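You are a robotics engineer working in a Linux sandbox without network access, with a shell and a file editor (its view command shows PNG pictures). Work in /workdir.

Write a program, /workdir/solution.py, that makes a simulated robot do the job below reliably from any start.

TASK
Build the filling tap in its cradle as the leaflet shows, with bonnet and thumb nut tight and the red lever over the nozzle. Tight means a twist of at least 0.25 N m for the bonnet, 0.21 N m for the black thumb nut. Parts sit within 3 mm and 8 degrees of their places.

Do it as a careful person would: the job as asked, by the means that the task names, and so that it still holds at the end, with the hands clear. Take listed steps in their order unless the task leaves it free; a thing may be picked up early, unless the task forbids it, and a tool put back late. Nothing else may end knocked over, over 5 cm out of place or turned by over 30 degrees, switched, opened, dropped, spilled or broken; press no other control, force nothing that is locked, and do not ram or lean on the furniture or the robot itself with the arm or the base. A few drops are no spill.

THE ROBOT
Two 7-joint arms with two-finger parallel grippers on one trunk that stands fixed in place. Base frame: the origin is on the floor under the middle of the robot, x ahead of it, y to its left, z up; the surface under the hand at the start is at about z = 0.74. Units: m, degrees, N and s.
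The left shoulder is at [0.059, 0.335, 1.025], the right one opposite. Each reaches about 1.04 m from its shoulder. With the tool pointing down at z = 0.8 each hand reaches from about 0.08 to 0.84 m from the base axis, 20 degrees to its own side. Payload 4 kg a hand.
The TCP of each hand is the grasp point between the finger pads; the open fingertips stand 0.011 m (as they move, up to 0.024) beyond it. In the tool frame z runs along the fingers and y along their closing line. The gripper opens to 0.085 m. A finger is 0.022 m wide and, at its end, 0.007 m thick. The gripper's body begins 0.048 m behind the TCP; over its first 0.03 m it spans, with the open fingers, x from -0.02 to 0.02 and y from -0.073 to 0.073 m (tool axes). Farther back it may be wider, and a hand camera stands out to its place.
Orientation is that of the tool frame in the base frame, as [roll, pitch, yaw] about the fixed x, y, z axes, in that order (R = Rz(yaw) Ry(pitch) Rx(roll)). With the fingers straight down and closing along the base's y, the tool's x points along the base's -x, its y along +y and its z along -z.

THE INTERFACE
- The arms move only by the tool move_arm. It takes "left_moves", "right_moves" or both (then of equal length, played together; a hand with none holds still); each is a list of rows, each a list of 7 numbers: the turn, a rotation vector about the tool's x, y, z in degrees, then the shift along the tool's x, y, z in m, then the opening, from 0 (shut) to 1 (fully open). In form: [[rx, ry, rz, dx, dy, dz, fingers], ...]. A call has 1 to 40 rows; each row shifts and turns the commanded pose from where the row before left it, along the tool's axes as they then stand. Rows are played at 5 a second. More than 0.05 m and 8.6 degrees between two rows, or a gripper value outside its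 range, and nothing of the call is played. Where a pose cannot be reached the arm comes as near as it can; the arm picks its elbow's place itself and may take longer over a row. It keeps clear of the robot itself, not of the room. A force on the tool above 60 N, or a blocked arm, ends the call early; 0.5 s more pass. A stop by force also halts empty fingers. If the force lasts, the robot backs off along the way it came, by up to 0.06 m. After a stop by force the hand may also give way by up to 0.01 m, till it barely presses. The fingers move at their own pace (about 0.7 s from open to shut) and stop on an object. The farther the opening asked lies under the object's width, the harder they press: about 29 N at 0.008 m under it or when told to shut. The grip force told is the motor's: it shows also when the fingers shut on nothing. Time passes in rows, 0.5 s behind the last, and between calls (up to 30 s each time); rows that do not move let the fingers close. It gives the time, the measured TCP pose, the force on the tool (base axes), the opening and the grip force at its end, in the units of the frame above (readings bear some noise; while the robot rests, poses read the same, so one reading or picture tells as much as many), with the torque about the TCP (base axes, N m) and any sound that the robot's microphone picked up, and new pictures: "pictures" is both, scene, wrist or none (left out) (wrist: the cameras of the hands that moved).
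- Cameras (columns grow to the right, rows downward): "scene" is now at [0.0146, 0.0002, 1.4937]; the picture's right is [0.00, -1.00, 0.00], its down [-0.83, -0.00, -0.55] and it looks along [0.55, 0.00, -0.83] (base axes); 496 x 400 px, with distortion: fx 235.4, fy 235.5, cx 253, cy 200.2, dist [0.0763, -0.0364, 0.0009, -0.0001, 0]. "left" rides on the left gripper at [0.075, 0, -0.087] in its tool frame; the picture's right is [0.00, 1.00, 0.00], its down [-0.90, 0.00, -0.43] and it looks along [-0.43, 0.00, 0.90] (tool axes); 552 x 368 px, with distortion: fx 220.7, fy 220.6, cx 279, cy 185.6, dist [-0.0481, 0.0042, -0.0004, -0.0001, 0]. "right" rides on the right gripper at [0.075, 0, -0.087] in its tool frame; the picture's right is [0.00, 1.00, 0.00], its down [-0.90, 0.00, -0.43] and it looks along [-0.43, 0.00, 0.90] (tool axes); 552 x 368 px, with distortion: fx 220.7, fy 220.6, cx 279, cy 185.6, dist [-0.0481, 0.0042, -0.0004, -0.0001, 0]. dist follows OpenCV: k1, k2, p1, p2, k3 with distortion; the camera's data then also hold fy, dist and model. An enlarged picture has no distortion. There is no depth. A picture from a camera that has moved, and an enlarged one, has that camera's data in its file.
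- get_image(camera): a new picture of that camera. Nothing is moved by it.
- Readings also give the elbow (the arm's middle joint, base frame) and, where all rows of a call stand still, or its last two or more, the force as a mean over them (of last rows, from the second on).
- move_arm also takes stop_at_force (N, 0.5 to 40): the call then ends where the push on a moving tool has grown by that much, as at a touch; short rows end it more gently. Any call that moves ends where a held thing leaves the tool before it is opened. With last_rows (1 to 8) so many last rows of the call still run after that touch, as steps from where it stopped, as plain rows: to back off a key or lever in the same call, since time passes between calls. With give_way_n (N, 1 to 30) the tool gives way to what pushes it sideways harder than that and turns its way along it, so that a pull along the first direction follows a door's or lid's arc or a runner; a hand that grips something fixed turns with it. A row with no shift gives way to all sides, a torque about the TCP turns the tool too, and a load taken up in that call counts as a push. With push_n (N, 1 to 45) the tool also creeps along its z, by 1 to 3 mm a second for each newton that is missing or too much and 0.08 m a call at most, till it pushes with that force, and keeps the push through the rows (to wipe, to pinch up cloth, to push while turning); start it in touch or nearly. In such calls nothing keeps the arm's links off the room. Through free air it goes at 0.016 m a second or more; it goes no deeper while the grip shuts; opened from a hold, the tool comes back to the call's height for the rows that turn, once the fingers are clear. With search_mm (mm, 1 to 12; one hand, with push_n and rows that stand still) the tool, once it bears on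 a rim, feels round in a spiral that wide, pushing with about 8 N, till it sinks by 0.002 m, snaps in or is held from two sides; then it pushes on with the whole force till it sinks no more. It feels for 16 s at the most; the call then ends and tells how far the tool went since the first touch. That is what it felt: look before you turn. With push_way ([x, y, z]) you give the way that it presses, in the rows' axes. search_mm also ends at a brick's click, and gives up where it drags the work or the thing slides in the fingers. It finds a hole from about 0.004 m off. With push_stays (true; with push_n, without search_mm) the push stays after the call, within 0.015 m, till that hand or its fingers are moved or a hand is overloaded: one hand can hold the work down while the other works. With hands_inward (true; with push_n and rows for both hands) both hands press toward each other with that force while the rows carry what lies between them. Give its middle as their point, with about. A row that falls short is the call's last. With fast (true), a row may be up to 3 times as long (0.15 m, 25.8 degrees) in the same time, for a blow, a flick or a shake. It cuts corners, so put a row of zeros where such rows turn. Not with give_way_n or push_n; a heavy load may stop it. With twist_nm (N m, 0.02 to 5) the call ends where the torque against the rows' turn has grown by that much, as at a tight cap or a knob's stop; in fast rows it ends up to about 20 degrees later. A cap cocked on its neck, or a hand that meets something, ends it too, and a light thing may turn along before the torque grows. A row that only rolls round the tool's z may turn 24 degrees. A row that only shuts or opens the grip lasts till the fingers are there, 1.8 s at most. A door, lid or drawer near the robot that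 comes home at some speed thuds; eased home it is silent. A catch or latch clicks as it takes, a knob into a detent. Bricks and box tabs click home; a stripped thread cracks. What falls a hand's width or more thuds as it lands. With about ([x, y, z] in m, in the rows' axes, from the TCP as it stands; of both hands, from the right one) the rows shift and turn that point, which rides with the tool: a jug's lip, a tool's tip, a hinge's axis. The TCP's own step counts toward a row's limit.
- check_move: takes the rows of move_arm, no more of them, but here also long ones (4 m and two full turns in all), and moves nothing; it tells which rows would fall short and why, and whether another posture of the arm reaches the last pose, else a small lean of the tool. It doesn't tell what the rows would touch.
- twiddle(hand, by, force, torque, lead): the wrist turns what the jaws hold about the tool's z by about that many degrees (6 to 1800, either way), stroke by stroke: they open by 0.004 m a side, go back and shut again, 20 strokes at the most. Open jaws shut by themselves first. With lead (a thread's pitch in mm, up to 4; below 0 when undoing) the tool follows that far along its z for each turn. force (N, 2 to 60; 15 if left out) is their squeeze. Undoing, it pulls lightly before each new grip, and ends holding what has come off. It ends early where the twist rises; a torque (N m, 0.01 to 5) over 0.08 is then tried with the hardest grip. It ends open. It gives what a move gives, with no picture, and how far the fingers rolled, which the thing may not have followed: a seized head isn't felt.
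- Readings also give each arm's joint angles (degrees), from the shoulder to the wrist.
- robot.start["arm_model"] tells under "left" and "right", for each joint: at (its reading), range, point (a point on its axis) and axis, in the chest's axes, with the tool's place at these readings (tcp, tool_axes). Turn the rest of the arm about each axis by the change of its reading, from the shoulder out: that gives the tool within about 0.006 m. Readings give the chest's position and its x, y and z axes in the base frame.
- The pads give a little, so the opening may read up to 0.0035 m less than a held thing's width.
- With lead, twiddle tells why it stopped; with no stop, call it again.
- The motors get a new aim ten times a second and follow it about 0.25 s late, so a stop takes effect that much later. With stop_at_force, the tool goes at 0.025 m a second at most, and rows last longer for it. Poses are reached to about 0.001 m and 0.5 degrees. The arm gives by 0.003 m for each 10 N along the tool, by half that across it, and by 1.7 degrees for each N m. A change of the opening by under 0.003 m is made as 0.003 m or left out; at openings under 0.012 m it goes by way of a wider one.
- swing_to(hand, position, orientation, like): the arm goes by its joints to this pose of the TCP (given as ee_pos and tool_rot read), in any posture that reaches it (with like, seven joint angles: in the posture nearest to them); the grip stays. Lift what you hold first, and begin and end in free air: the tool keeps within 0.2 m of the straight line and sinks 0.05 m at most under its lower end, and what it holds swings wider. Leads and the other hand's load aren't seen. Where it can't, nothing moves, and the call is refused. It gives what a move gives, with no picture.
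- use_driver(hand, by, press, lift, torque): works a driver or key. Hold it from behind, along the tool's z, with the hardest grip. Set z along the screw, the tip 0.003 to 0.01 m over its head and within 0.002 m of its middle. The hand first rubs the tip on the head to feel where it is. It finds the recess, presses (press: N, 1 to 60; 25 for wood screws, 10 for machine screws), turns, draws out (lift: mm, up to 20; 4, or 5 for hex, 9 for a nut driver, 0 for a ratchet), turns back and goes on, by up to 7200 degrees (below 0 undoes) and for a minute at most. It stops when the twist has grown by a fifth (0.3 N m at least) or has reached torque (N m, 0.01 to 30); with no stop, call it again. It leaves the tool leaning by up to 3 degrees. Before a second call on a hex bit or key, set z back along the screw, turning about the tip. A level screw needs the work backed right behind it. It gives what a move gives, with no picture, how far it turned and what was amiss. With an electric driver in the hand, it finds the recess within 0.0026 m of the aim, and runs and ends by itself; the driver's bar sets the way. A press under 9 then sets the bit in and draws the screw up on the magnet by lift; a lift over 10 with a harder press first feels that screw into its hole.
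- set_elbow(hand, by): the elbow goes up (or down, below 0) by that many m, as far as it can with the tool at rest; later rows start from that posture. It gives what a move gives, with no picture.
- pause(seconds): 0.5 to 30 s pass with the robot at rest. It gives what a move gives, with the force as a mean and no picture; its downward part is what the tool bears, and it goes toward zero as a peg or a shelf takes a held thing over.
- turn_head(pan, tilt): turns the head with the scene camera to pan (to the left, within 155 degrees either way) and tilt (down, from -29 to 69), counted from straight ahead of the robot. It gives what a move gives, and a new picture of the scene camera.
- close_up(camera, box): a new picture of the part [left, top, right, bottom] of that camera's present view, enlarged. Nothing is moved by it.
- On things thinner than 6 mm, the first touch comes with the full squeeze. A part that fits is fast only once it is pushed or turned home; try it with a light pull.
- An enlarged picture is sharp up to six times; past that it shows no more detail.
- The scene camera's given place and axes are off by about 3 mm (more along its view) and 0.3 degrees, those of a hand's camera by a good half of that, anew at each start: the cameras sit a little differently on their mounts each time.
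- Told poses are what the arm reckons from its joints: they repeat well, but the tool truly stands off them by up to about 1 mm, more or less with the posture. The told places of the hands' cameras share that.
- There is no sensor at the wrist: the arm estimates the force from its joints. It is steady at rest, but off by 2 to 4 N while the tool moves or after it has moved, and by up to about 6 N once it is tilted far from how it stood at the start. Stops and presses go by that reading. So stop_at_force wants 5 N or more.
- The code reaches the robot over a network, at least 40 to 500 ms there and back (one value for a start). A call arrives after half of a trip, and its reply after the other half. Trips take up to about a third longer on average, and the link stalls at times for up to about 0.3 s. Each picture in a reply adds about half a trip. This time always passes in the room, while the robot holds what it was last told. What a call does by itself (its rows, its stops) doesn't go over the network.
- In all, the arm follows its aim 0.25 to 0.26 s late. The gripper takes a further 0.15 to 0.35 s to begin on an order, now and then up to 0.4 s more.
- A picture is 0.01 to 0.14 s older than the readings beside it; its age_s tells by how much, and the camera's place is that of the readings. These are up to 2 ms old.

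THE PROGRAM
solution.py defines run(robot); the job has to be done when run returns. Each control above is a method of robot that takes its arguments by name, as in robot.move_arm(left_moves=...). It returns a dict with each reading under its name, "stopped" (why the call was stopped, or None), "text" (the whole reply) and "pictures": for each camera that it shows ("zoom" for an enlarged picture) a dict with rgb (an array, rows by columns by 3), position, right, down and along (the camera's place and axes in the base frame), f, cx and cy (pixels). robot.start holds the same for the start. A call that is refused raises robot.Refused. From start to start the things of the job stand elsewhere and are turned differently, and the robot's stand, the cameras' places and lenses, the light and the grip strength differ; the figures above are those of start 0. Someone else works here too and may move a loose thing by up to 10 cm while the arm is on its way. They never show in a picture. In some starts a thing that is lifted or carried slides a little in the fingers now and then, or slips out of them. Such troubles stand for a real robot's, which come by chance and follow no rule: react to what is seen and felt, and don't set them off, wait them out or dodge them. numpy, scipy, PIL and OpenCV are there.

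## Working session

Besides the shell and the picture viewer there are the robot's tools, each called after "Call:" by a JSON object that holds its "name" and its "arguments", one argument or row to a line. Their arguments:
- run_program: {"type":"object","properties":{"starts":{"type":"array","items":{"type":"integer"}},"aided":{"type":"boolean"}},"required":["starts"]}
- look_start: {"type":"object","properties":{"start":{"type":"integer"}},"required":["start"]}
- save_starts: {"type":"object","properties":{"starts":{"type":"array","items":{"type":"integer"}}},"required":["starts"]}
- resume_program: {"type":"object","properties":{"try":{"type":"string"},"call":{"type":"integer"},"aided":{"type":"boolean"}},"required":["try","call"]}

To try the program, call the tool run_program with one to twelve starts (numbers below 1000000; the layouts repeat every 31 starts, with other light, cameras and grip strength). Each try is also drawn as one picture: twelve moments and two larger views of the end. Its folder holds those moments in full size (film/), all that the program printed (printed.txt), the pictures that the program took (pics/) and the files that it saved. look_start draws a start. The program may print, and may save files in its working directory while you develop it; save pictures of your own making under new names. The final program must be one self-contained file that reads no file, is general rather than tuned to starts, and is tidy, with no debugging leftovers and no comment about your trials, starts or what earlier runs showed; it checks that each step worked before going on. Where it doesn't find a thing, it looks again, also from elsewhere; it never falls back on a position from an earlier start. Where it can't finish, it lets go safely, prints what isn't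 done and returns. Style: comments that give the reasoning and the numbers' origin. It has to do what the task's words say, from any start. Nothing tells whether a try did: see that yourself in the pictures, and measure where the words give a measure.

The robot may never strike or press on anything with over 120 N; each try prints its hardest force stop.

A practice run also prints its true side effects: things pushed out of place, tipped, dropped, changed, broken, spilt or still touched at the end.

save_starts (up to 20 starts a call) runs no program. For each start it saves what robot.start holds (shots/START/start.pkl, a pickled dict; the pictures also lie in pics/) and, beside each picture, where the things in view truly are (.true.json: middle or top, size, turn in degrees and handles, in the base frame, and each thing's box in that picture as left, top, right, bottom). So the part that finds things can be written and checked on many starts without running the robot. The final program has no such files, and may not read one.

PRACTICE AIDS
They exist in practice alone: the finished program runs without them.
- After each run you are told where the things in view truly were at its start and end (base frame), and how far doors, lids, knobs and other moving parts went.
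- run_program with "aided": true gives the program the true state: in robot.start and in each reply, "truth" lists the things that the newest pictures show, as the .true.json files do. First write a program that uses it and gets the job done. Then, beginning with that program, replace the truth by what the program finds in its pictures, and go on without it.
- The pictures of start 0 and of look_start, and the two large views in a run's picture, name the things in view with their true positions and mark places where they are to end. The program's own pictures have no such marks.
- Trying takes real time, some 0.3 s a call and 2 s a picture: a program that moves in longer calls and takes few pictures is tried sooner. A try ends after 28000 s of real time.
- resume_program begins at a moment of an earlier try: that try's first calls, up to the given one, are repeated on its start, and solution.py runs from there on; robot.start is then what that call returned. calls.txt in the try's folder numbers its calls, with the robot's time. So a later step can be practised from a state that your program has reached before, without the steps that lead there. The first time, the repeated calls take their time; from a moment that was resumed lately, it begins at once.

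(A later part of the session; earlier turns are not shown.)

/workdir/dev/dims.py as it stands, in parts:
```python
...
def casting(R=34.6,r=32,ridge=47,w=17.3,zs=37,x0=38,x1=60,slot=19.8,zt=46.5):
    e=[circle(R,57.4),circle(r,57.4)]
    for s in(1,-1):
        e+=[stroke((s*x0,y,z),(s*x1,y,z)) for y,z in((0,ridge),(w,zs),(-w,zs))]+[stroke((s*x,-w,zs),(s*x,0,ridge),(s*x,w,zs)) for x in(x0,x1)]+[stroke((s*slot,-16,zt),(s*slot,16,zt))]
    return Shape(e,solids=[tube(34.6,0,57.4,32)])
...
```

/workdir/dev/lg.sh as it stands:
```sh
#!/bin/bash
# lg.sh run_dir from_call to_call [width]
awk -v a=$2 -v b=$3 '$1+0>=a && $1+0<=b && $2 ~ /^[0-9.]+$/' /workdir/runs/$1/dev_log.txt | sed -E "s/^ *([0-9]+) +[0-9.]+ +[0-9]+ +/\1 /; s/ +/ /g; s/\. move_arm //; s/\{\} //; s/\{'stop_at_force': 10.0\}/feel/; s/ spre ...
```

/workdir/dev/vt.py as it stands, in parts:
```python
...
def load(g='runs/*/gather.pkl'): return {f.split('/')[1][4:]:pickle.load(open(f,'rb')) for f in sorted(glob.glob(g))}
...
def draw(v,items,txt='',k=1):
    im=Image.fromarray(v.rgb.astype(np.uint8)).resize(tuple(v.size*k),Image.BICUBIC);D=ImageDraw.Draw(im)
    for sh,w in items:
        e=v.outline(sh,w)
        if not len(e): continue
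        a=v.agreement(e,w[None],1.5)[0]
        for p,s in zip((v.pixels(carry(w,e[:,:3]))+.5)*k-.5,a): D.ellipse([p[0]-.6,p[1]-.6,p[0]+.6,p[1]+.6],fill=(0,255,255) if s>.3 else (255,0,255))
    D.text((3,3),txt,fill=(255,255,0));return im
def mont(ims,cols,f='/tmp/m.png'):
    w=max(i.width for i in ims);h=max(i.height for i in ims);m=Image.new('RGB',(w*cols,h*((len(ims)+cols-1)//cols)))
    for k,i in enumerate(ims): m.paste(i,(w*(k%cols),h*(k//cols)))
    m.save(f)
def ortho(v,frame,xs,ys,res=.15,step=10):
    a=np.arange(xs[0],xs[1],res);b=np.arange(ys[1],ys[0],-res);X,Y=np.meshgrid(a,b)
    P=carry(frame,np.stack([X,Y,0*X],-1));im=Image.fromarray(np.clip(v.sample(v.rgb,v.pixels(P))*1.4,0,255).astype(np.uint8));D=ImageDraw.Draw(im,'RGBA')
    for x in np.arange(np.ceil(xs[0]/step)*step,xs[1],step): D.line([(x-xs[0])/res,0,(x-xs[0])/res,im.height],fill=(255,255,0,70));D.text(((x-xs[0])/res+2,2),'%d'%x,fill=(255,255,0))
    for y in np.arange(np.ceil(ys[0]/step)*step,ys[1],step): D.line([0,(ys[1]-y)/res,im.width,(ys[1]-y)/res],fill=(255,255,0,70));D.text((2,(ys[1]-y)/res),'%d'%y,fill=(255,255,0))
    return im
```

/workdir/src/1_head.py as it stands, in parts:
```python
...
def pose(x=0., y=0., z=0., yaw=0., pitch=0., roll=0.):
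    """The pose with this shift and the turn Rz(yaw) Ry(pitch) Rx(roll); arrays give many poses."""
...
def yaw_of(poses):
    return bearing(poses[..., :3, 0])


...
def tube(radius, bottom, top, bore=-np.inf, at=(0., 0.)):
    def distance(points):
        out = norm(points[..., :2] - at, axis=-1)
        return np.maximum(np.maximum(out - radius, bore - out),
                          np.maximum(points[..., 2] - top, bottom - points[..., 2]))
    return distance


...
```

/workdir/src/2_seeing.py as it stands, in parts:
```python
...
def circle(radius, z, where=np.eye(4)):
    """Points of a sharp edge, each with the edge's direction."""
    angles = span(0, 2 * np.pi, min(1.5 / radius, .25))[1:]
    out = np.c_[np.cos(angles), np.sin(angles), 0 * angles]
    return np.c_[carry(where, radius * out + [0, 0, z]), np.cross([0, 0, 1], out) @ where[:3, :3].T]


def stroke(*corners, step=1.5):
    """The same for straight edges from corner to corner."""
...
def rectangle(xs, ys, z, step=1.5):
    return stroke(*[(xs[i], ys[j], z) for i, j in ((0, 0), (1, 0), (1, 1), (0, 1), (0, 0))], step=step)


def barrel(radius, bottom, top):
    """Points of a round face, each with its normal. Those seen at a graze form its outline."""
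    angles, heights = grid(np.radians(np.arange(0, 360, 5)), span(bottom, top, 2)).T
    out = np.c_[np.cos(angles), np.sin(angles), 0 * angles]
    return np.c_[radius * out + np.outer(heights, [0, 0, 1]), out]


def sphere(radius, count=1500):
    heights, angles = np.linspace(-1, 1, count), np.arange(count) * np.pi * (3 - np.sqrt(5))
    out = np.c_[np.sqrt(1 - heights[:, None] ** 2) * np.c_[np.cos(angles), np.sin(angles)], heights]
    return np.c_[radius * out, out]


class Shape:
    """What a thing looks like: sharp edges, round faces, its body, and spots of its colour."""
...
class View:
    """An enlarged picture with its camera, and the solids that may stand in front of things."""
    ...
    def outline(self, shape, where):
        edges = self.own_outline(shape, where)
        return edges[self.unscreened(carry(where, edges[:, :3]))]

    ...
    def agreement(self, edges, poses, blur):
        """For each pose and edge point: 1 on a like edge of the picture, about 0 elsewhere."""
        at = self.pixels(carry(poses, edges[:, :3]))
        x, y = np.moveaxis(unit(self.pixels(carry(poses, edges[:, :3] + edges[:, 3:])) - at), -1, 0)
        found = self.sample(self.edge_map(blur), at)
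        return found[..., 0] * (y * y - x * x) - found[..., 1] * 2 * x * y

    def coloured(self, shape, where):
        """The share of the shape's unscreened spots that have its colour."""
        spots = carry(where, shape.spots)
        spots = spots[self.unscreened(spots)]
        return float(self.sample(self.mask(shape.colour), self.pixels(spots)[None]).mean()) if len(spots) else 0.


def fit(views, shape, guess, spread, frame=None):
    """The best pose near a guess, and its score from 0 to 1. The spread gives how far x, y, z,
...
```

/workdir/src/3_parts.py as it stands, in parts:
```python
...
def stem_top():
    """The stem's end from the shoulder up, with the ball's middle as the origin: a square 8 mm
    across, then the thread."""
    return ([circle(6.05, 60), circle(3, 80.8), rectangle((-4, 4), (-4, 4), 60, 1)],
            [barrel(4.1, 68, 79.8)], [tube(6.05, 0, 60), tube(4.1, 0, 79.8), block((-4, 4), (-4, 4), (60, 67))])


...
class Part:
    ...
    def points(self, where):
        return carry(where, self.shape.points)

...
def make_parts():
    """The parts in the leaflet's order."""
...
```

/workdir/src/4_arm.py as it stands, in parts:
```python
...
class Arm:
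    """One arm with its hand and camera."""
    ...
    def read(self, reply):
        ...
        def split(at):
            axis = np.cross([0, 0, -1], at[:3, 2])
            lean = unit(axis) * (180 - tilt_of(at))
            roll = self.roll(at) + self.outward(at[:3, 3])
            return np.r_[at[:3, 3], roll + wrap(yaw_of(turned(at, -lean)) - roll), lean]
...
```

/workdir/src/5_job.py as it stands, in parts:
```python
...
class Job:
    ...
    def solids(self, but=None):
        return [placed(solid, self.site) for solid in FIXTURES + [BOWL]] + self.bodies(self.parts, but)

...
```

```bash
cd /workdir
cat > dev/lk.py <<'E'
exec(open('/workdir/dev/vt.py').read())
exec(open('/workdir/src/5_job.py').read())
class FakeArm:
    def __init__(s,d,parts): s.__dict__.update(d);s.load=None if d['load'] is None else parts[d['load']]
    screens=Arm.screens
def looks(run): return pickle.load(open('/workdir/runs/%s/looks.pkl'%run,'rb'))
def job_of(L):
    s=L['state'];j=Job.__new__(Job);j.parts=make_parts();j.site=s['site'];j.stem,j.lever=j.parts[2],j.parts[7]
    for p,(w,b) in zip(j.parts,s['parts']): p.where,p.built=w,b
    j.arms=[FakeArm(d,j.parts) for d in s['arms']];j.active={'left':j.arms[0],'right':j.arms[1]}.get(s['active']);j.scene_error=s['err']
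    return j
def view_of(L,but=None,solids=True):
    j=job_of(L);pic=dict(L['pic'],rgb=cv2.imdecode(L['pic']['rgb'],1));a=j.active
    if pic['position'][2]>1.3: return j,View(pic,j.scene_error)
    return j,View(pic,a.pose[:3,:3]@a.camera_error,a.screens(a.pose)+(j.solids(but=None if but is None else j.parts[but]) if solids else []))
def truth_of(L,name):
    for t in L['truth'] or []:
        if t['name']==name: return t
E
cat > /tmp/a.py <<'E'
exec(open('/workdir/dev/lk.py').read())
ims=[]
for run in ['027_start31','027_start33','027_start34','027_start37','027_start38']:
    Ls=looks(run);row=[];n=0
    for i,L in enumerate(Ls):
        st=L['state']
        if st['parts'][1][1] and not st['parts'][2][1] and L['tag'] in('inspect','sight'):
            row.append((i,L))
    for i,L in [row[0],row[1],row[3]]:
        j,v=view_of(L,2);t=truth_of(L,'ball stem')
        ims.append(draw(v,[],'%s %d %s yaw %s hand %.0f'%(run,i,L['tag'],t and t['yaw'],yaw_of(j.active.pose))))
mont([i.resize((460,307)) for i in ims],3)
E
python3 /tmp/a.py
```

```text
(no output)
```

View /tmp/m.png

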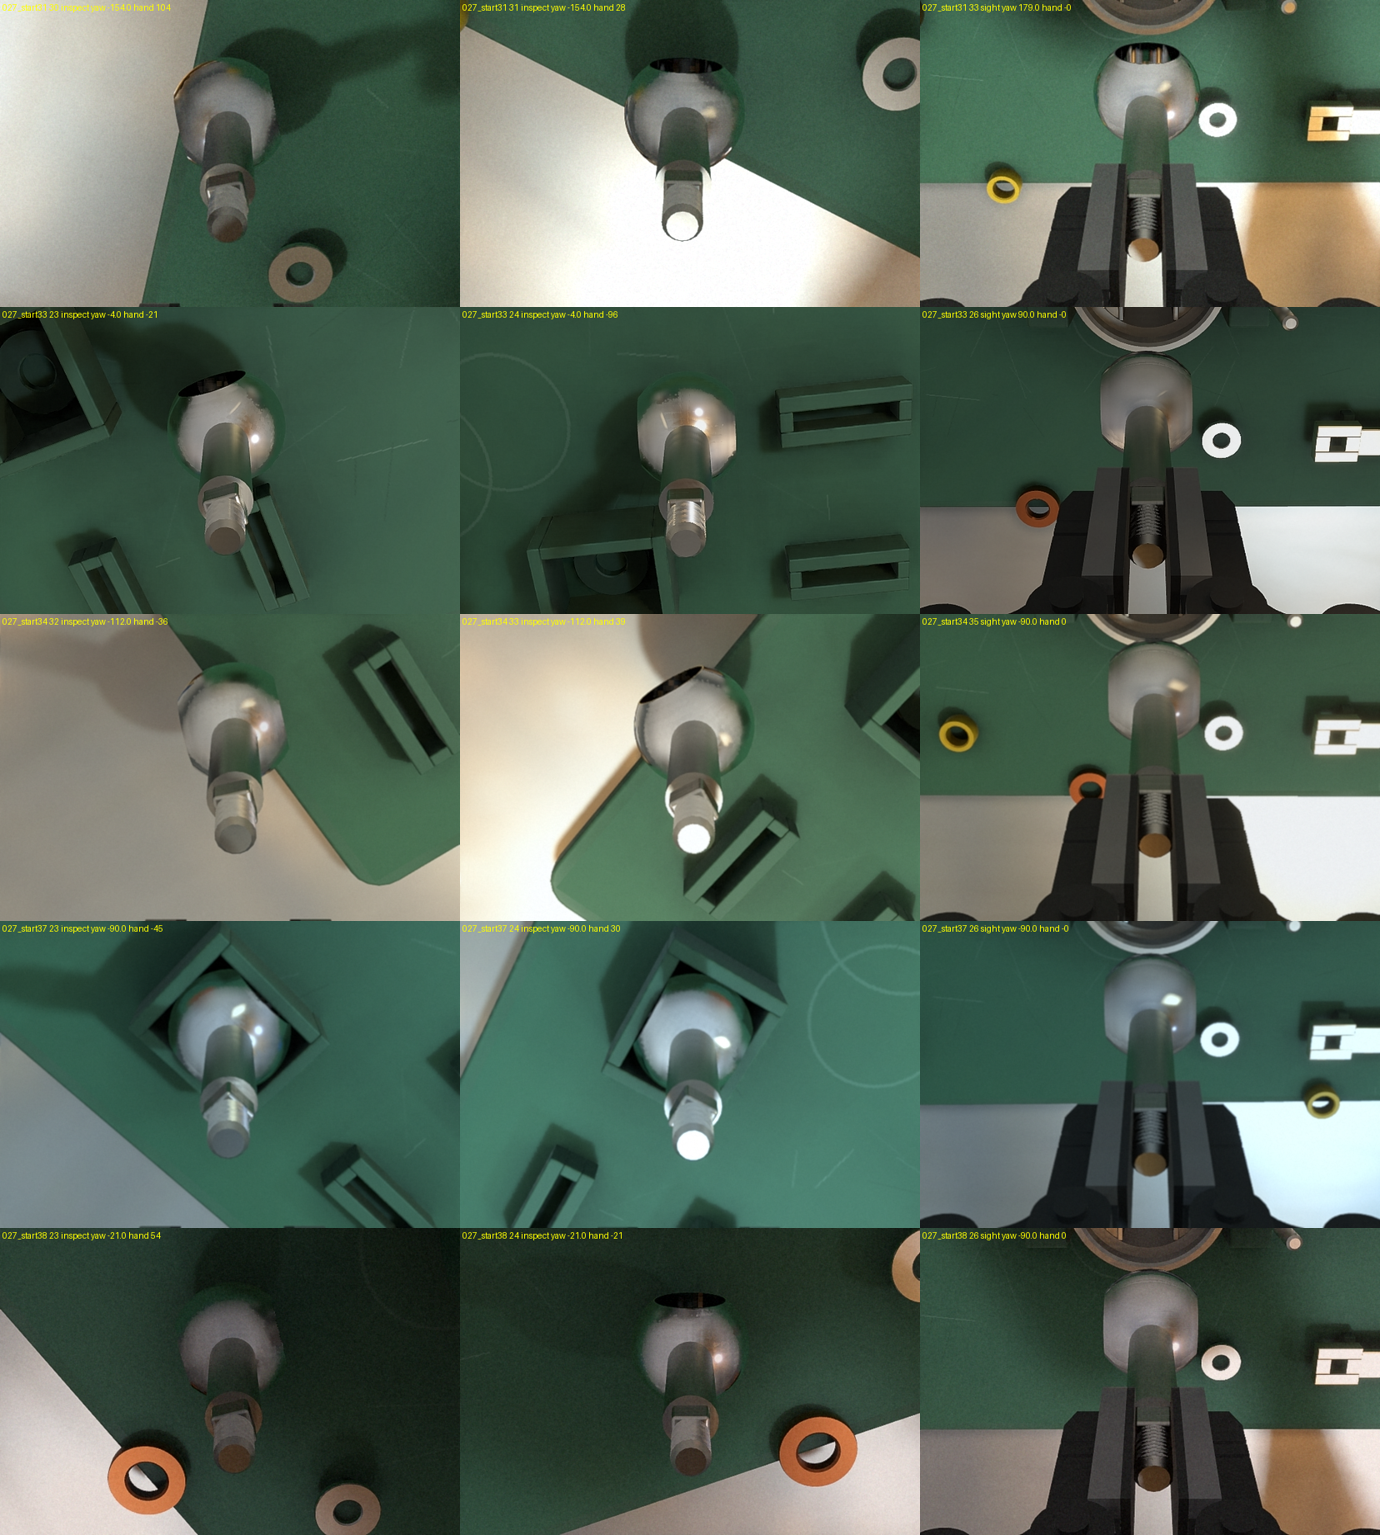

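```bash
cd /workdir && cat > /tmp/a.py <<'E'
exec(open('/workdir/dev/lk.py').read())
def stem2(bx=14.05,br=9.7,top=67):
    edges, faces, solids = stem_top()
    ball=sphere(17.1)
    edges=edges+[rectangle((-4,4),(-4,4),top,1)]+[stroke((x,y,60),(x,y,top),step=1) for x in(-4,4) for y in(-4,4)]
    return Shape(edges + [circle(br, side, pose(pitch=90)) for side in (-bx, bx)],
                 faces + [ball[abs(ball[:, 0]) < bx], barrel(6.05, 16, 60), barrel(4.8, -20.2, -17)],
                 solids + [lambda points: np.maximum(norm(points, axis=-1) - 17.1, abs(points[..., 0]) - bx), tube(4.8, -20.2, 0)],
                 "steel", [circle(7, 3), stroke((0, 0, 60), (0, 0, 80), step=3)])
cases=[]
for run in ['027_start31','027_start33','027_start34','027_start37','027_start38']:
    Ls=looks(run);row=[L for L in Ls if L['state']['parts'][1][1] and not L['state']['parts'][2][1] and L['tag'] in('inspect','sight')]
    vs=[view_of(L,2) for L in row[:2]];j=vs[0][0];t=truth_of(row[0],'ball stem')
    w=pose(*j.parts[2].where[:3,3],t['yaw'])
    cases.append((run,[v for _,v in vs],w,row[3]))
def score(vs,sh,w): return np.hstack([v.agreement(v.outline(sh,w),w[None],1.) for v in vs]).mean()
ims=[]
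for run,vs,w,Lh in cases:
    sh=stem2();w,s=fit(vs,sh,w,(6,6,3,3,0,0));print(run,s,w[:3,3])
    print('  bx',[round(score(vs,stem2(bx=b),w),3) for b in(13.2,13.5,13.8,14.1,14.4)],'br',[round(score(vs,stem2(br=b),w),3) for b in(9.1,9.4,9.7,10,10.3)],'top',[round(score(vs,stem2(top=b),w),3) for b in(65,65.5,66,66.5,67,67.5,68)])
    print('  yaw',np.array([score(vs,sh,w@pose(yaw=y)) for y in range(0,180,10)]))
    ims+=[draw(v,[(sh,w)],k=1) for v in vs]
mont(ims[:6],3)
E
python3 /tmp/a.py
```

```text
027_start31 0.4916382744451653 [523.94 -23.84 773.07]
  bx [np.float64(0.528), np.float64(0.51), np.float64(0.499), np.float64(0.492), np.float64(0.478)] br [np.float64(0.497), np.float64(0.494), np.float64(0.494), np.float64(0.488), np.float64(0.486)] top [np.float64(0.486), np.float64(0.489), np.float64(0.493), np.float64(0.495), np.float64(0.494), np.float64(0.492), np.float64(0.489)]
  yaw [0.49 0.45 0.43 0.42 0.41 0.41 0.4  0.4  0.44 0.48 0.45 0.41 0.4  0.4  0.41 0.4  0.42 0.45]
027_start33 0.5745195195977867 [663.63 215.99 772.1 ]
  bx [np.float64(0.599), np.float64(0.595), np.float64(0.585), np.float64(0.57), np.float64(0.55)] br [np.float64(0.582), np.float64(0.576), np.float64(0.571), np.float64(0.57), np.float64(0.564)] top [np.float64(0.548), np.float64(0.553), np.float64(0.562), np.float64(0.569), np.float64(0.571), np.float64(0.564), np.float64(0.556)]
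  yaw [0.57 0.52 0.48 0.48 0.47 0.46 0.46 0.49 0.51 0.55 0.51 0.48 0.47 0.46 0.47 0.48 0.49 0.52]
027_start34 0.5957455495329953 [594.74 318.41 771.22]
  bx [np.float64(0.558), np.float64(0.597), np.float64(0.622), np.float64(0.585), np.float64(0.539)] br [np.float64(0.598), np.float64(0.595), np.float64(0.596), np.float64(0.594), np.float64(0.586)] top [np.float64(0.581), np.float64(0.587), np.float64(0.595), np.float64(0.599), np.float64(0.596), np.float64(0.587), np.float64(0.58)]
  yaw [0.6  0.52 0.48 0.47 0.46 0.46 0.46 0.48 0.5  0.53 0.49 0.48 0.45 0.45 0.47 0.47 0.49 0.53]
027_start37 0.5438991561728473 [645.11 265.85 770.94]
  bx [np.float64(0.547), np.float64(0.545), np.float64(0.543), np.float64(0.542), np.float64(0.535)] br [np.float64(0.542), np.float64(0.541), np.float64(0.544), np.float64(0.541), np.float64(0.538)] top [np.float64(0.533), np.float64(0.536), np.float64(0.544), np.float64(0.545), np.float64(0.544), np.float64(0.531), np.float64(0.521)]
  yaw [0.54 0.5  0.49 0.49 0.49 0.48 0.48 0.49 0.52 0.52 0.5  0.5  0.49 0.5  0.48 0.47 0.5  0.53]
027_start38 0.47354169012515085 [615.79  -3.3  770.53]
  bx [np.float64(0.505), np.float64(0.514), np.float64(0.502), np.float64(0.468), np.float64(0.448)] br [np.float64(0.482), np.float64(0.481), np.float64(0.474), np.float64(0.471), np.float64(0.465)] top [np.float64(0.457), np.float64(0.461), np.float64(0.469), np.float64(0.475), np.float64(0.474), np.float64(0.466), np.float64(0.46)]
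  yaw [0.47 0.44 0.41 0.4  0.39 0.39 0.4  0.42 0.44 0.47 0.44 0.41 0.4  0.4  0.4  0.4  0.42 0.45]
```

View /tmp/m.png

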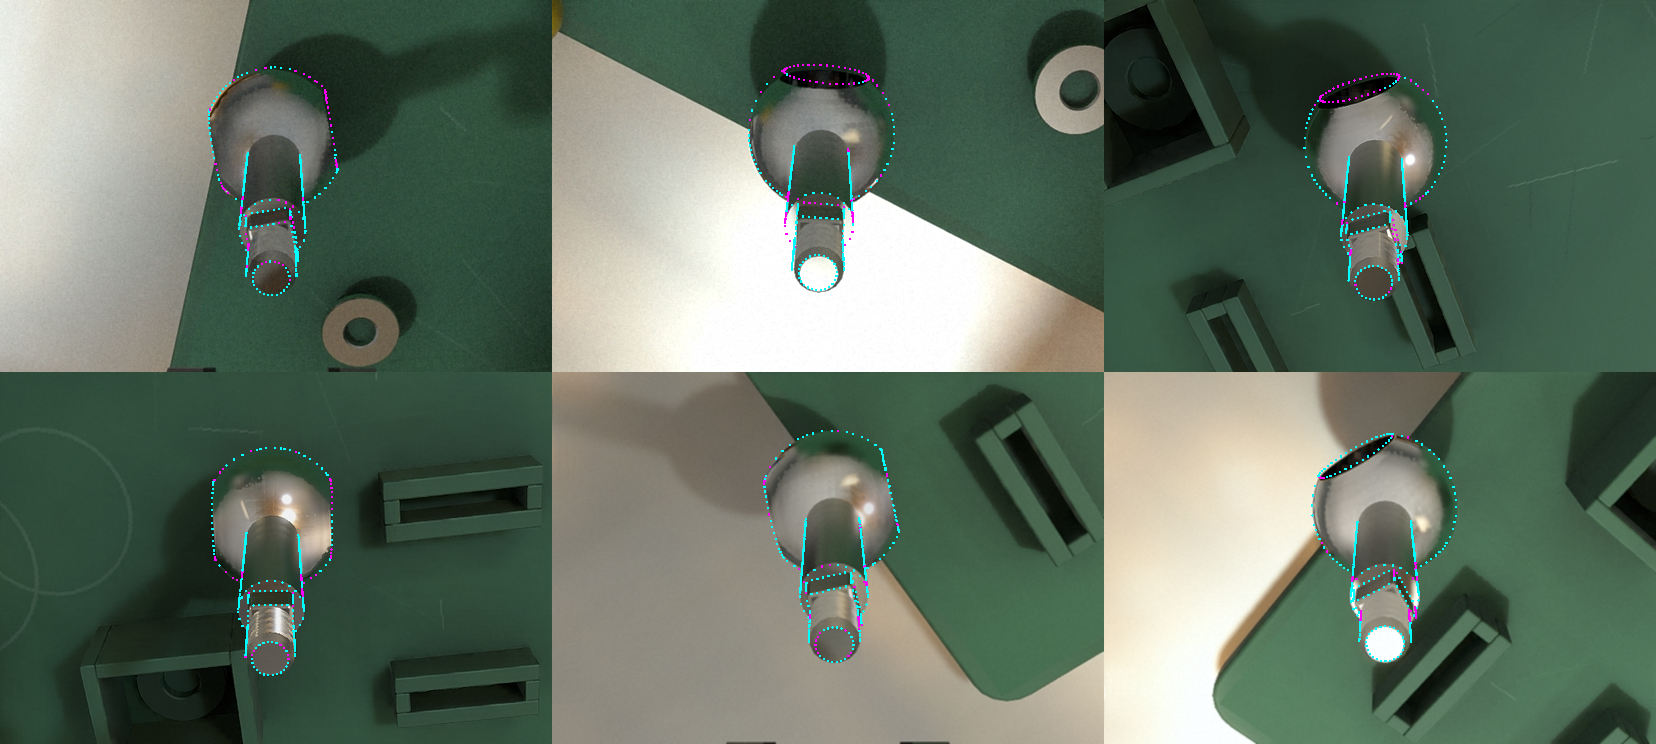

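```bash
cd /workdir && cat > /tmp/b.py <<'E'
exec(open('/tmp/a.py').read().split('ims=[]')[0])
ball=sphere(17.1)
def ballshape(bx=13.6,br=9.6):
    return Shape([circle(br, side, pose(pitch=90)) for side in (-bx, bx)],[ball[abs(ball[:, 0]) < bx]],[lambda p: np.maximum(norm(p, axis=-1) - 17.1, abs(p[..., 0]) - bx),tube(6.05,0,80)])
B=ballshape();ims=[]
for run,vs,w,Lh in cases:
    j,v=view_of(Lh,2,False);v.screens=v.screens[:1];a=j.active;t=truth_of(Lh,'ball stem')
    g=pose(*(a.pose@a.held)[:3,3],t['yaw'])
    r=[fit([v],B,g@pose(yaw=y),(2.5,2.5,0,0,0,0)) for y in(0,90)]
    w,s=fit(vs,stem2(13.6,9.6,66.7),w,(6,6,3,3,0,0))
    r2=[fit(vs,B,w@pose(yaw=y),(1.5,1.5,3,0,0,0)) for y in(0,90)]
    print(run,'hand',[round(x[1],2) for x in r],(inv(g)@r[0][0])[:3,3],'table',[round(x[1],2) for x in r2],(inv(w)@r2[0][0])[:3,3])
    ims+=[draw(v,[(B,x[0])]).crop((140,0,420,220)) for x in r]
mont(ims,4)
E
python3 /tmp/b.py
```

```text
027_start31 hand [0.55, 0.36] [ 1.97 -0.2   0.  ] table [0.46, 0.2] [ 0.24 -0.02  1.1 ]
027_start33 hand [0.52, 0.22] [0.58 1.13 0.  ] table [0.58, 0.25] [0.03 0.06 1.7 ]
027_start34 hand [0.44, 0.21] [-0.11 -0.13  0.  ] table [0.64, 0.28] [ 0.25 -0.13 -1.2 ]
027_start37 hand [0.48, 0.22] [-0.62 -0.29  0.  ] table [0.51, 0.28] [-0.04 -0.13  0.83]
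027_start38 hand [0.48, 0.19] [-0.44 -0.43  0.  ] table [0.36, 0.2] [ 0.05 -0.03  0.94]
```

```bash
cd /workdir && cat > /tmp/a.py <<'E'
exec(open('/workdir/dev/lk.py').read())
ims=[]
for run in ['027_start31','027_start33','027_start37','027_start38']:
    Ls=looks(run);row=[L for L in Ls if L['tag']=='look_at_tap'][:4]
    for k,L in enumerate(row):
        j,v=view_of(L,k//2);p=j.parts[k//2];w=j.active.casting@p.home
        ims.append(draw(v,[(p.shape,w)],'%s col %.2f'%(run,v.coloured(p.shape,w))).crop((76,0,476,330)))
mont(ims,4)
E
python3 /tmp/a.py
```

```text
(no output)
```

View /tmp/m.png

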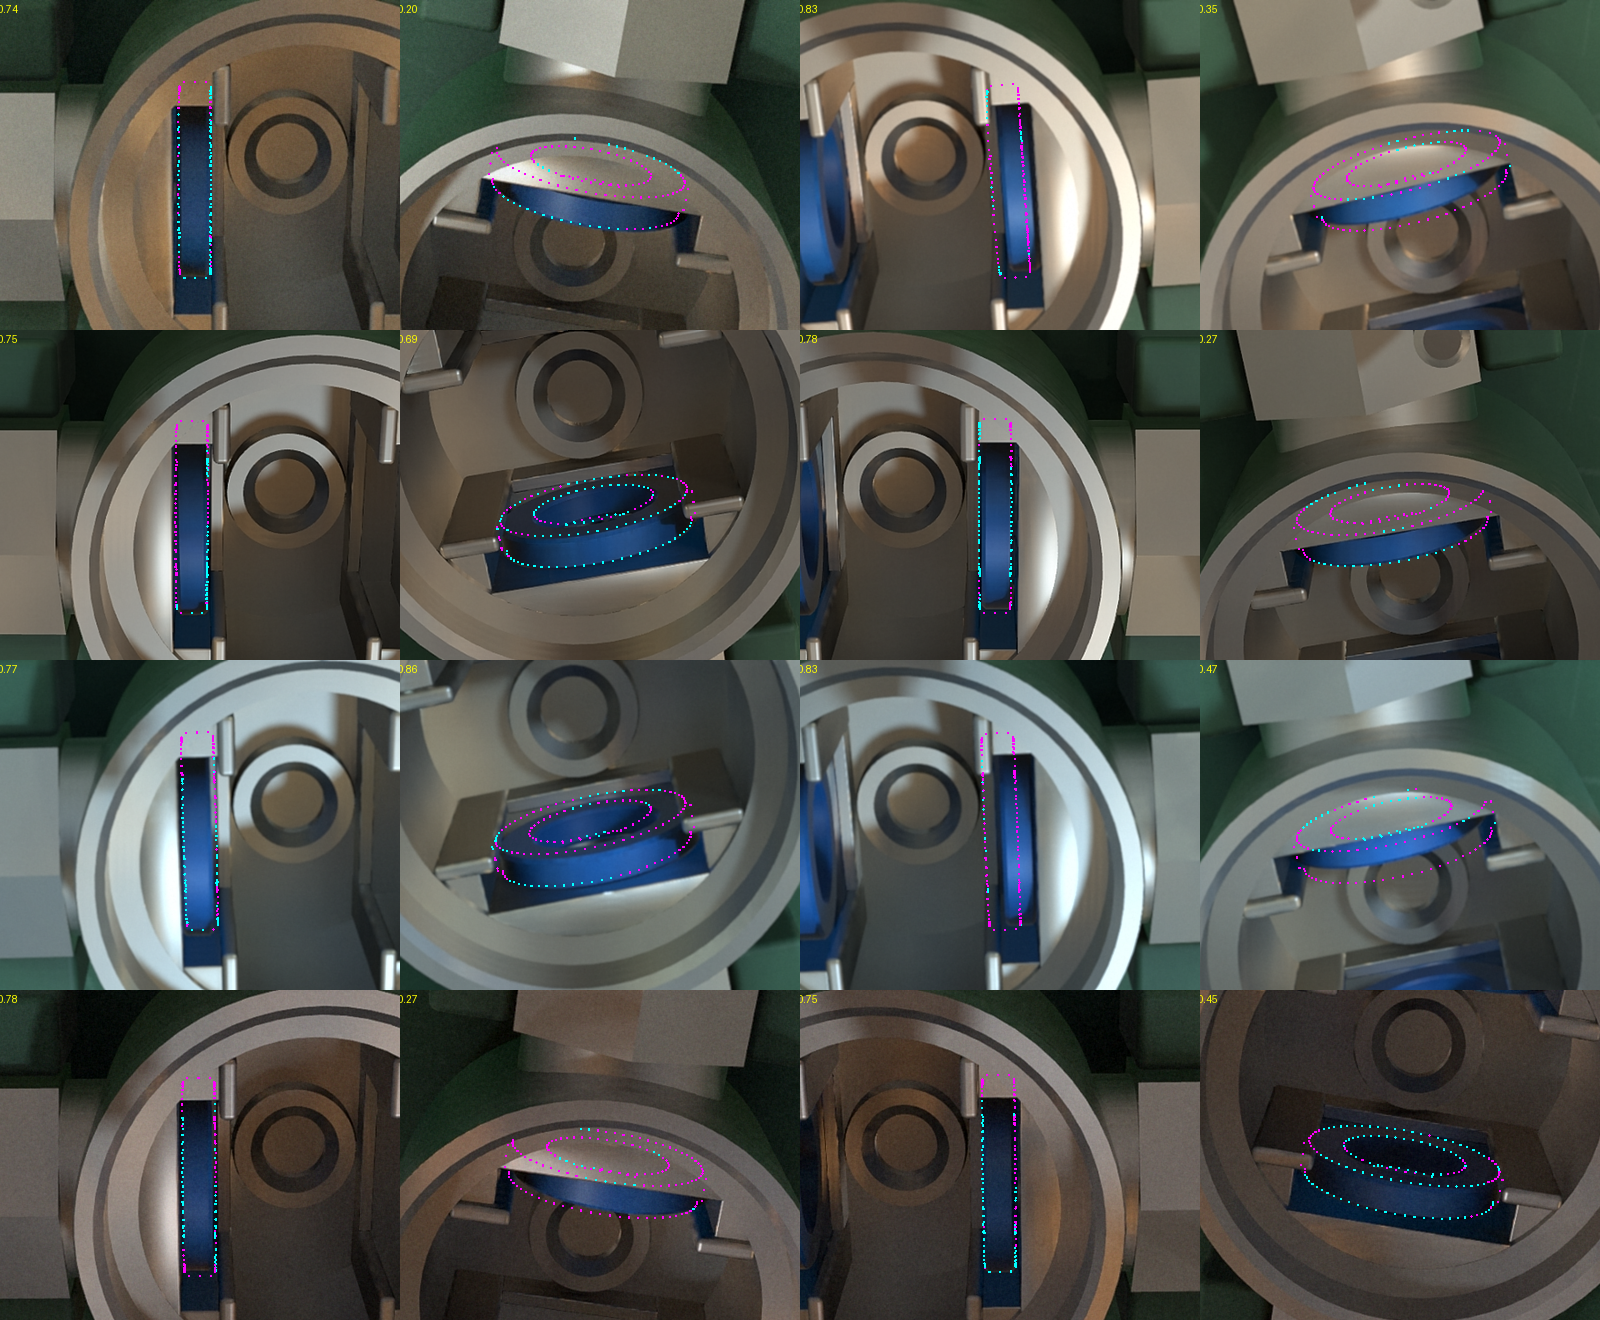

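```bash
cd /workdir && dev/lg.sh 027_start37 43 59 190 | grep -v "^[0-9]* [<>]"; dev/lg.sh 027_start34 72 90 170 | grep -v "^[0-9]* [<>]" | head -24
```

```text
43 l 21 feel tcp [-210.03 -96.16 46.78] h 89.7 lean 1.4 gap 14.0 F [1.5 1.3 1.7] Mz 0.16 
44 l 2 tcp [-210.03 -96.06 46.88] h 89.7 lean 1.4 gap 5.3 F [1.6 1.4 1.8] Mz 0.16 
45 l 16 tcp [16.47 -23.05 164.98] h 90.0 lean 2.8 gap 5.3 F [-0.3 2.5 1.] Mz 0.02 
46 fit#22 blue seat ring 0.50 [15.94 -26.18 135.4 179.85 0. -0.2]
46 fit#23 blue seat ring 0.75 [16.13 -27.36 134.83 179.76 1.26 -13.44]
47 fit#24 CASTING 0.75 [0.05 -0.22 0. -0.25 0. 0.]
47 held [-2.79 -0.27 30.32 -89.85 -1.25 163.76]
47 TRUE seat ring0 [16.5 -24. 133.] yaw 0.0 tilt 7 z [115. 151.] cast -90.0
47 TRUE seat ring1 [-16.5 -1. 27.] yaw 0.0 tilt 11 z [8. 45.] cast -90.0
47 TRUE ball stem [-199.5 -15. 50.] yaw 0.0 tilt 0 z [0. 101.] cast -90.0
48 l 3 tcp [16.86 11.55 163.78] h 89.5 lean 7.6 gap 5.3 F [-0.9 2. -0.1] Mz 0.09 
49 l 13 feel tcp [16.66 11.45 104.98] h 89.2 lean 9.4 gap 5.3 F [0.5 0.2 0.8] Mz 0.21 
50 l 6 feel tcp [16.06 11.35 91.88] h 89.2 lean 9.9 gap 4.8 F [0.4 2. 1.8] Mz 0.13 STOP row 6 F changed by as much as was asked; the commanded pose now li 
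51 l 4 feel tcp [16.56 10.05 85.18] h 89.3 lean 10.0 gap 4.8 F [-2.3 4.9 6.5] Mz 0.14 
52 l 2 tcp [16.56 10.05 85.18] h 89.3 lean 10.0 gap 4.8 F [-0.8 3.9 2.2] Mz 0.12 
53 l 12 {'push_n': 10} tcp [17.26 9.55 84.28] h 89.4 lean 10.1 gap 4.8 F [-4.1 4.6 9.1] Mz 0.24 
54 l 2 feel tcp [17.36 9.45 84.18] h 89.5 lean 10.1 gap 4.8 F [-4.7 4.4 11.6] Mz 0.25 
55 l 2 tcp [17.46 9.35 84.18] h 89.5 lean 10.1 gap 4.8 F [-3.8 3.9 9.] Mz 0.24 
56 l 12 {'push_n': 10} tcp [17.76 7.05 78.68] h 89.2 lean 10.4 gap 4.8 F [-7. 4.5 10.6] Mz 0.17 
57 l 2 feel tcp [18.46 6.95 78.58] h 89.8 lean 10.8 gap 4.8 F [-4.8 3.1 6.4] Mz 0.20 
58 l 2 tcp [17.66 6.55 78.28] h 89.9 lean 10.9 gap 14.0 F [0.1 3.7 1.6] Mz 0.21 
59 l 9 tcp [14.57 -11.55 142.08] h 87.7 lean 0.4 gap 14.0 F [1.4 0.8 -1.7] Mz 0.09 
72 fit#33 blue seat ring 0.42 [16.19 0.91 27.77 1.82 0.05 -1.96]
72 fit#34 blue seat ring 0.41 [16.37 1.04 26.44 1.43 -1.3 -11.98]
72 TRUE seat ring0 [16.5 1. 27.] yaw 0.0 tilt 11 z [8. 45.] cast -90.0
72 TRUE seat ring1 [-16.5 1. 27.] yaw 0.0 tilt 7 z [9. 45.] cast -90.0
72 TRUE ball stem [-252.5 -66. 50.] yaw -22.0 tilt 0 z [0. 101.] cast -90.0
73 l 9 tcp [-261.66 -77.66 144.58] h 54.3 lean 0.2 gap 16.8 F [-0.7 0.2 0.4] Mz -0.10 
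75 l 11 tcp [-243.06 -77.32 144.58] h 129.2 lean 0.2 gap 16.8 F [-1. 1.1 1.2] Mz 0.01 
76 fit#35 ball stem 0.51 [-253.28 -66.14 20.2 42.6 0. 0.]
76 fit#36 ball stem 0.52 [-253.26 -66.16 20.2 63.22 0. 0.]
76 fit#37 ball stem 0.52 [-253.27 -66.17 20.2 76.02 0. 0.]
76 fit#38 ball stem 0.51 [-253.26 -66.16 20.2 105.17 0. 0.]
76 fit#39 ball stem 0.53 [-253.25 -66.14 20.2 135.61 0. 0.]
76 fit#40 ball stem 0.60 [-253.25 -66.14 20.2 158.23 0. 0.]
76 fit#41 ball stem 0.56 [-253.28 -66.15 20.2 162.32 0. 0.]
76 fit#42 ball stem 0.52 [-253.27 -66.15 20.2 -163.9 0. 0.]
76 fit#43 ball stem 0.60 [-253.25 -66.14 20.2 158.35 0. 0.]
76 fit#44 ball stem 0.62 [-253.09 -66.14 19.61 158.19 0.18 -0.14]
77 fit#45 red gasket 0.76 [-190.16 75.76 8. 0. 0. 0.]
77 fit#46 yellow packing 0.59 [-113.44 -102.63 0. 0. 0. 0.]
77 TRUE ball stem [-252.5 -66. 50.] yaw -22.0 tilt 0 z [0. 101.] cast -90.0
77 TRUE stem packing [-112.5 -103. 5.] yaw 131.0 tilt 0 z [0. 10.] cast -90.0
78 l 9 tcp [-253.72 -65.78 144.18] h 68.3 lean 0.1 gap 16.8 F [-1.6 1. 1.1] Mz -0.07 
79 l 9 feel tcp [-253.02 -66.29 106.08] h 68.4 lean 0.1 gap 16.8 F [-0.2 2.3 1.1] Mz 0.09 
80 l 2 tcp [-252.92 -66.39 105.98] h 68.4 lean 0.1 gap 8.0 F [-0.4 2.2 1.1] Mz 0.08 
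```

```bash
cd /workdir && for r in 31 33 34 37 38; do grep -h "fit#.* blue seat" runs/027_start$r/dev_log.txt | grep -v "spread (8\|spread (7, 7\|spread (1.5\|spread (4, 4, 12" | sed -E 's/^.*fit#[0-9]+ blue seat ring//; s/ +/ /g; s/pics.*//' | head -8; grep -h "  casting" runs/027_start$r/dev_log.txt | sed -E 's/ +/ /g'; done; cat > /tmp/a.py <<'E'
exec(open('/workdir/dev/lk.py').read())
Ls=looks('027_start34');ims=[]
for L in [L for L in Ls if L['tag']=='inspect' and L['state']['parts'][1][1]][2:3]+[L for L in looks('027_start33') if L['tag']=='inspect' and L['state']['parts'][1][1]][1:2]:
    j,v=view_of(L,2);ims.append(ortho(v,j.site@pose(z=14),(-230,-135),(-125,-65),.12,5))
mont(ims,2)
E
python3 /tmp/a.py
```

```text
 0.52 [-155.35 -93.3 16. -0.19 0. 0. ] spread (1, 1, 0, 6.0, 0, 0) 
 0.68 [-155.35 -93.25 17.77 -0.19 -0. 2.4 ] spread (4, 4, 10, 6.0, 12, 12) 
 0.66 [-15.86 -24.61 135.63 -0.06 -0.2 -0.1 ] spread (2.5, 1.2, 0, 0, 0, 0) 
 0.67 [-15.62 -26.29 131.01 1.2 -0.02 -2.23] spread (7, 1.5, 7, 2, 15, 2) 
 0.49 [-209.69 -93.62 16. 179.36 0. 0. ] spread (1, 1, 0, 6.0, 0, 0) 
 0.56 [-210.23 -93.15 17.64 179.74 -0.33 -5.72] spread (4, 4, 10, 6.0, 12, 12) 
 0.47 [-210.95 -94.39 16. -0.45 0. 0. ] spread (1, 1, 0, 6.0, 0, 0) 
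 0.76 [-210.97 -93.31 19.96 -0.39 0.16 4.43] spread (4, 4, 10, 6.0, 12, 12) 
 17 58.8 99 casting [660.72 -34.69 751.52 -90.06 0. 0. ] camera [-0.66 1.85 -2.06] scene [-5.93 0.84 1.52]
 55 131.9 188 casting [661.72 -34.2 753.27 -90.18 0. 0. ] camera [-0.08 -1.4 -3.63] scene [-5.93 0.84 1.52]
 0.72 [-154.66 -94.62 16. 0.17 0. 0. ] spread (1, 1, 0, 6.0, 0, 0) 
 0.75 [-154.6 -94.59 16.42 0.25 -0.12 3.74] spread (4, 4, 10, 6.0, 12, 12) 
 0.64 [-16.22 -27.67 137.02 0.29 0.1 -0.4 ] spread (2.5, 1.2, 0, 0, 0, 0) 
 0.75 [-15.92 -26.04 136.13 1.39 -0.2 -5.02] spread (7, 1.5, 7, 2, 15, 2) 
 0.60 [-209.49 -94.61 16. -179.93 0. 0. ] spread (1, 1, 0, 6.0, 0, 0) 
 0.62 [-209.58 -94.53 16.39 -179.87 -0.27 -6.65] spread (4, 4, 10, 6.0, 12, 12) 
 0.67 [ 16.53 -24.26 138. 179.99 -0. 0.2 ] spread (2.5, 1.2, 0, 0, 0, 0) 
 0.67 [ 16.78 -24.61 137.52 -178.91 -0.12 4.86] spread (7, 1.5, 7, 2, 15, 2) 
 17 58.9 93 casting [710.64 65.23 750.97 -89.97 0. 0. ] camera [ 1.76 0.64 -3.94] scene [3.22 6.79 0.97]
 0.73 [-155.13 -94.18 16. -0.05 0. 0. ] spread (1, 1, 0, 6.0, 0, 0) 
 0.76 [-155.09 -94.09 16.51 -0.11 0.03 5.67] spread (4, 4, 10, 6.0, 12, 12) 
 0.75 [-154.9 -95.48 16. 0.02 0. 0. ] spread (1, 1, 0, 6.0, 0, 0) 
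 0.76 [-154.96 -95.42 16.13 -0.13 0.4 5.6 ] spread (4, 4, 10, 6.0, 12, 12) 
 0.66 [-17.15 -25.63 136.5 -0.1 0. 0. ] spread (2.5, 1.2, 0, 0, 0, 0) 
 0.75 [-17.25 -27.21 133.92 -0.61 0.46 -4.87] spread (7, 1.5, 7, 2, 15, 2) 
 0.66 [-210.17 -93.83 16. -179.87 0. 0. ] spread (1, 1, 0, 6.0, 0, 0) 
 0.66 [-210.15 -93.82 16.04 -179.87 0.13 -11.93] spread (4, 4, 10, 6.0, 12, 12) 
 21 59.8 100 casting [661.79 65.42 751.32 -89.79 0. 0. ] camera [-2.32 -1.19 0.88] scene [ 4.4 -1.01 1.32]
 0.66 [-155.26 -94.37 16. -0.1 0. 0. ] spread (1, 1, 0, 6.0, 0, 0) 
 0.76 [-155.21 -94.23 17.13 -0.21 0.2 4.93] spread (4, 4, 10, 6.0, 12, 12) 
 0.46 [-15.72 -27.91 135.49 -0.17 0.3 0.2 ] spread (2.5, 1.2, 0, 0, 0, 0) 
 0.75 [-15.75 -27.26 135.48 -0.53 -1.35 13.81] spread (7, 1.5, 7, 2, 15, 2) 
 0.55 [-209.78 -94. 16. -179.08 0. 0. ] spread (1, 1, 0, 6.0, 0, 0) 
 0.62 [-210.18 -94.11 17.21 179.88 -0.55 -4.31] spread (4, 4, 10, 6.0, 12, 12) 
 0.50 [ 15.94 -26.18 135.4 179.85 0. -0.2 ] spread (2.5, 1.2, 0, 0, 0, 0) 
 0.75 [ 16.13 -27.36 134.83 179.76 1.26 -13.44] spread (7, 1.5, 7, 2, 15, 2) 
 17 60.0 91 casting [660.45 65.97 750.32 -90. 0. 0. ] camera [-1.56 0.01 0.13] scene [3.53 0.98 0.32]
 0.57 [-155.3 -93.93 16. 0.01 0. 0. ] spread (1, 1, 0, 6.0, 0, 0) 
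 0.66 [-155.34 -93.74 16.97 -0.09 -0.07 4.83] spread (4, 4, 10, 6.0, 12, 12) 
 0.53 [-15.73 -25.96 135.66 -0.32 0.1 0. ] spread (2.5, 1.2, 0, 0, 0, 0) 
 0.54 [-15.48 -25.22 137.78 0.59 1.34 -4.63] spread (7, 1.5, 7, 2, 15, 2) 
 0.46 [-209.93 -93.93 16. -0.49 0. 0. ] spread (1, 1, 0, 6.0, 0, 0) 
 0.54 [-210.41 -93.66 17.47 -0.13 0.33 5.46] spread (4, 4, 10, 6.0, 12, 12) 
 0.56 [ 17.41 -26.59 135.44 -0.02 0.1 0. ] spread (2.5, 1.2, 0, 0, 0, 0) 
 0.62 [ 17.35 -23.83 139.05 -0.37 -0.02 -8.33] spread (7, 1.5, 7, 2, 15, 2) 
 17 61.8 101 casting [710.96 -35.42 749.77 -90.02 0. 0. ] camera [-0.77 -1.07 0.43] scene [-0.49 0.9 -0.23]
 84 195.6 289 casting [711.03 -35.59 751.29 -89.87 0. 0. ] camera [-0.82 0.15 1.47] scene [-0.49 0.9 -0.23]
```

View /tmp/m.png

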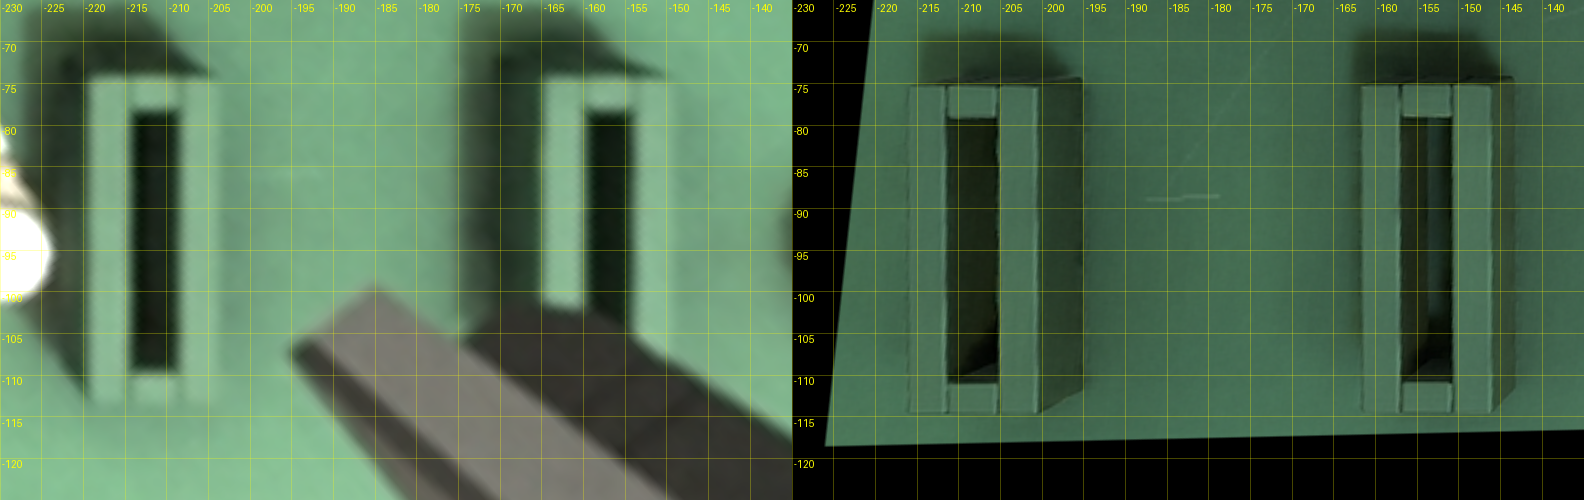

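```bash
cd /workdir && for r in 31 33 34 37 38; do awk '/> calibrate/{f=1} /  casting/{if(f)print; f=0} f&&/< plan|stop_at/' runs/027_start$r/dev_log.txt | sed -E 's/ +/ /g; s/\{[^}]*\}//; s/J \[[^]]*\]//; s/. move_arm//; s/F changed.*//; s/^ *[0-9]+ [0-9.]+ [0-9]+//' | cut -c1-150; done
```

```text
 < plan [right, [[ -0.87 -5.92 75.88 119.68 0. 180. ]]]
  r 19  tcp [661.4 -35.4 825.5] h 29.9 lean 0.2 gap 60.4 F [-0.6 -0.3 2.7] Mz 0.01  STOP row 17 (right hand): 
  r 5  tcp [660.7 -32.8 827.4] h 29.9 lean 0.3 gap 50.8 F [-0.7 1.4 2.8] Mz -0.02  STOP row 3 (right hand): 
 casting [660.72 -34.69 751.52 -90.06 0. 0. ] camera [-0.66 1.85 -2.06] scene [-5.93 0.84 1.52]
 < plan [left, [[ -0.55 0.97 76.43 29.56 -3. 180. ]]]
  l 19  tcp [664.3 -33.4 829.7] h -60.1 lean 2.9 gap 51.2 F [1. 1.3 3.7] Mz -0.08  STOP row 17 (left hand): 
  l 6  tcp [662. -35.8 829.7] h -60.2 lean 3.0 gap 50.4 F [-0.8 -0.3 0.6] Mz 0.00  STOP row 3 (left hand): 
 casting [661.72 -34.2 753.27 -90.18 0. 0. ] camera [-0.08 -1.4 -3.63] scene [-5.93 0.84 1.52]
 < plan [left, [[ -6.85 3.16 76.43 45.13 -3. 180. ]]]
  l 19  tcp [711.5 66.5 828.3] h -44.8 lean 3.1 gap 50.8 F [-0.3 0.4 6.4] Mz 0.21  STOP row 18 (left hand): 
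  l 6  tcp [710.3 65.5 827.4] h -44.9 lean 3.1 gap 54.4 F [ 1. -1.4 5.7] Mz 0.06  STOP row 3 (left hand): 
 casting [710.64 65.23 750.97 -89.97 0. 0. ] camera [ 1.76 0.64 -3.94] scene [3.22 6.79 0.97]
 < plan [left, [[ 1.02 4.4 75.88 30. 0. 180. ]]]
  l 19  tcp [663.4 66.3 827.6] h -59.8 lean 0.2 gap 51.9 F [-0.3 1.6 3. ] Mz -0.04  STOP row 17 (left hand): 
  l 6  tcp [664. 66.4 827.2] h -59.6 lean 0.1 gap 54.7 F [0. 1.7 3.3] Mz -0.11  STOP row 3 (left hand): 
 casting [661.79 65.42 751.32 -89.79 0. 0. ] camera [-2.32 -1.19 0.88] scene [ 4.4 -1.01 1.32]
 < plan [left, [[ -0.97 3.53 75.88 29.85 0. 180. ]]]
  l 19  tcp [661.2 66.3 826.2] h -59.9 lean 0.1 gap 60.5 F [0.3 1. 1.5] Mz 0.14  STOP row 17 (left hand): 
  l 6  tcp [660.9 66. 826.2] h -59.9 lean 0.1 gap 60.5 F [0. 0.9 2.2] Mz 0.08  STOP row 4 (left hand): 
 casting [660.45 65.97 750.32 -90. 0. 0. ] camera [-1.56 0.01 0.13] scene [3.53 0.98 0.32]
 < plan [right, [[ -0.86 -0.55 76.43 119.86 -3. 180. ]]]
  r 19  tcp [710.4 -36.1 826.2] h 30.0 lean 3.1 gap 60.3 F [ 1.2 -0.2 2.4] Mz -0.03  STOP row 17 (right hand): 
  r 5  tcp [710.9 -35. 826.2] h 30.1 lean 3.1 gap 60.3 F [0.2 2. 2.3] Mz -0.10  STOP row 3 (right hand): 
 casting [710.96 -35.42 749.77 -90.02 0. 0. ] camera [-0.77 -1.07 0.43] scene [-0.49 0.9 -0.23]
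 < plan [left, [[ 0.09 0.05 77.51 45.01 -10. 180. ]]]
  l 19  tcp [710.9 -34.8 828.8] h -44.9 lean 10.2 gap 60.3 F [1.8 1.5 1. ] Mz 0.00  STOP row 17 (left hand): 
  l 6  tcp [710.6 -35.3 828.8] h -44.9 lean 10.1 gap 60.3 F [ 1.7 1.8 -0.3] Mz -0.07  STOP row 4 (left hand): 
 casting [711.03 -35.59 751.29 -89.87 0. 0. ] camera [-0.82 0.15 1.47] scene [-0.49 0.9 -0.23]
```

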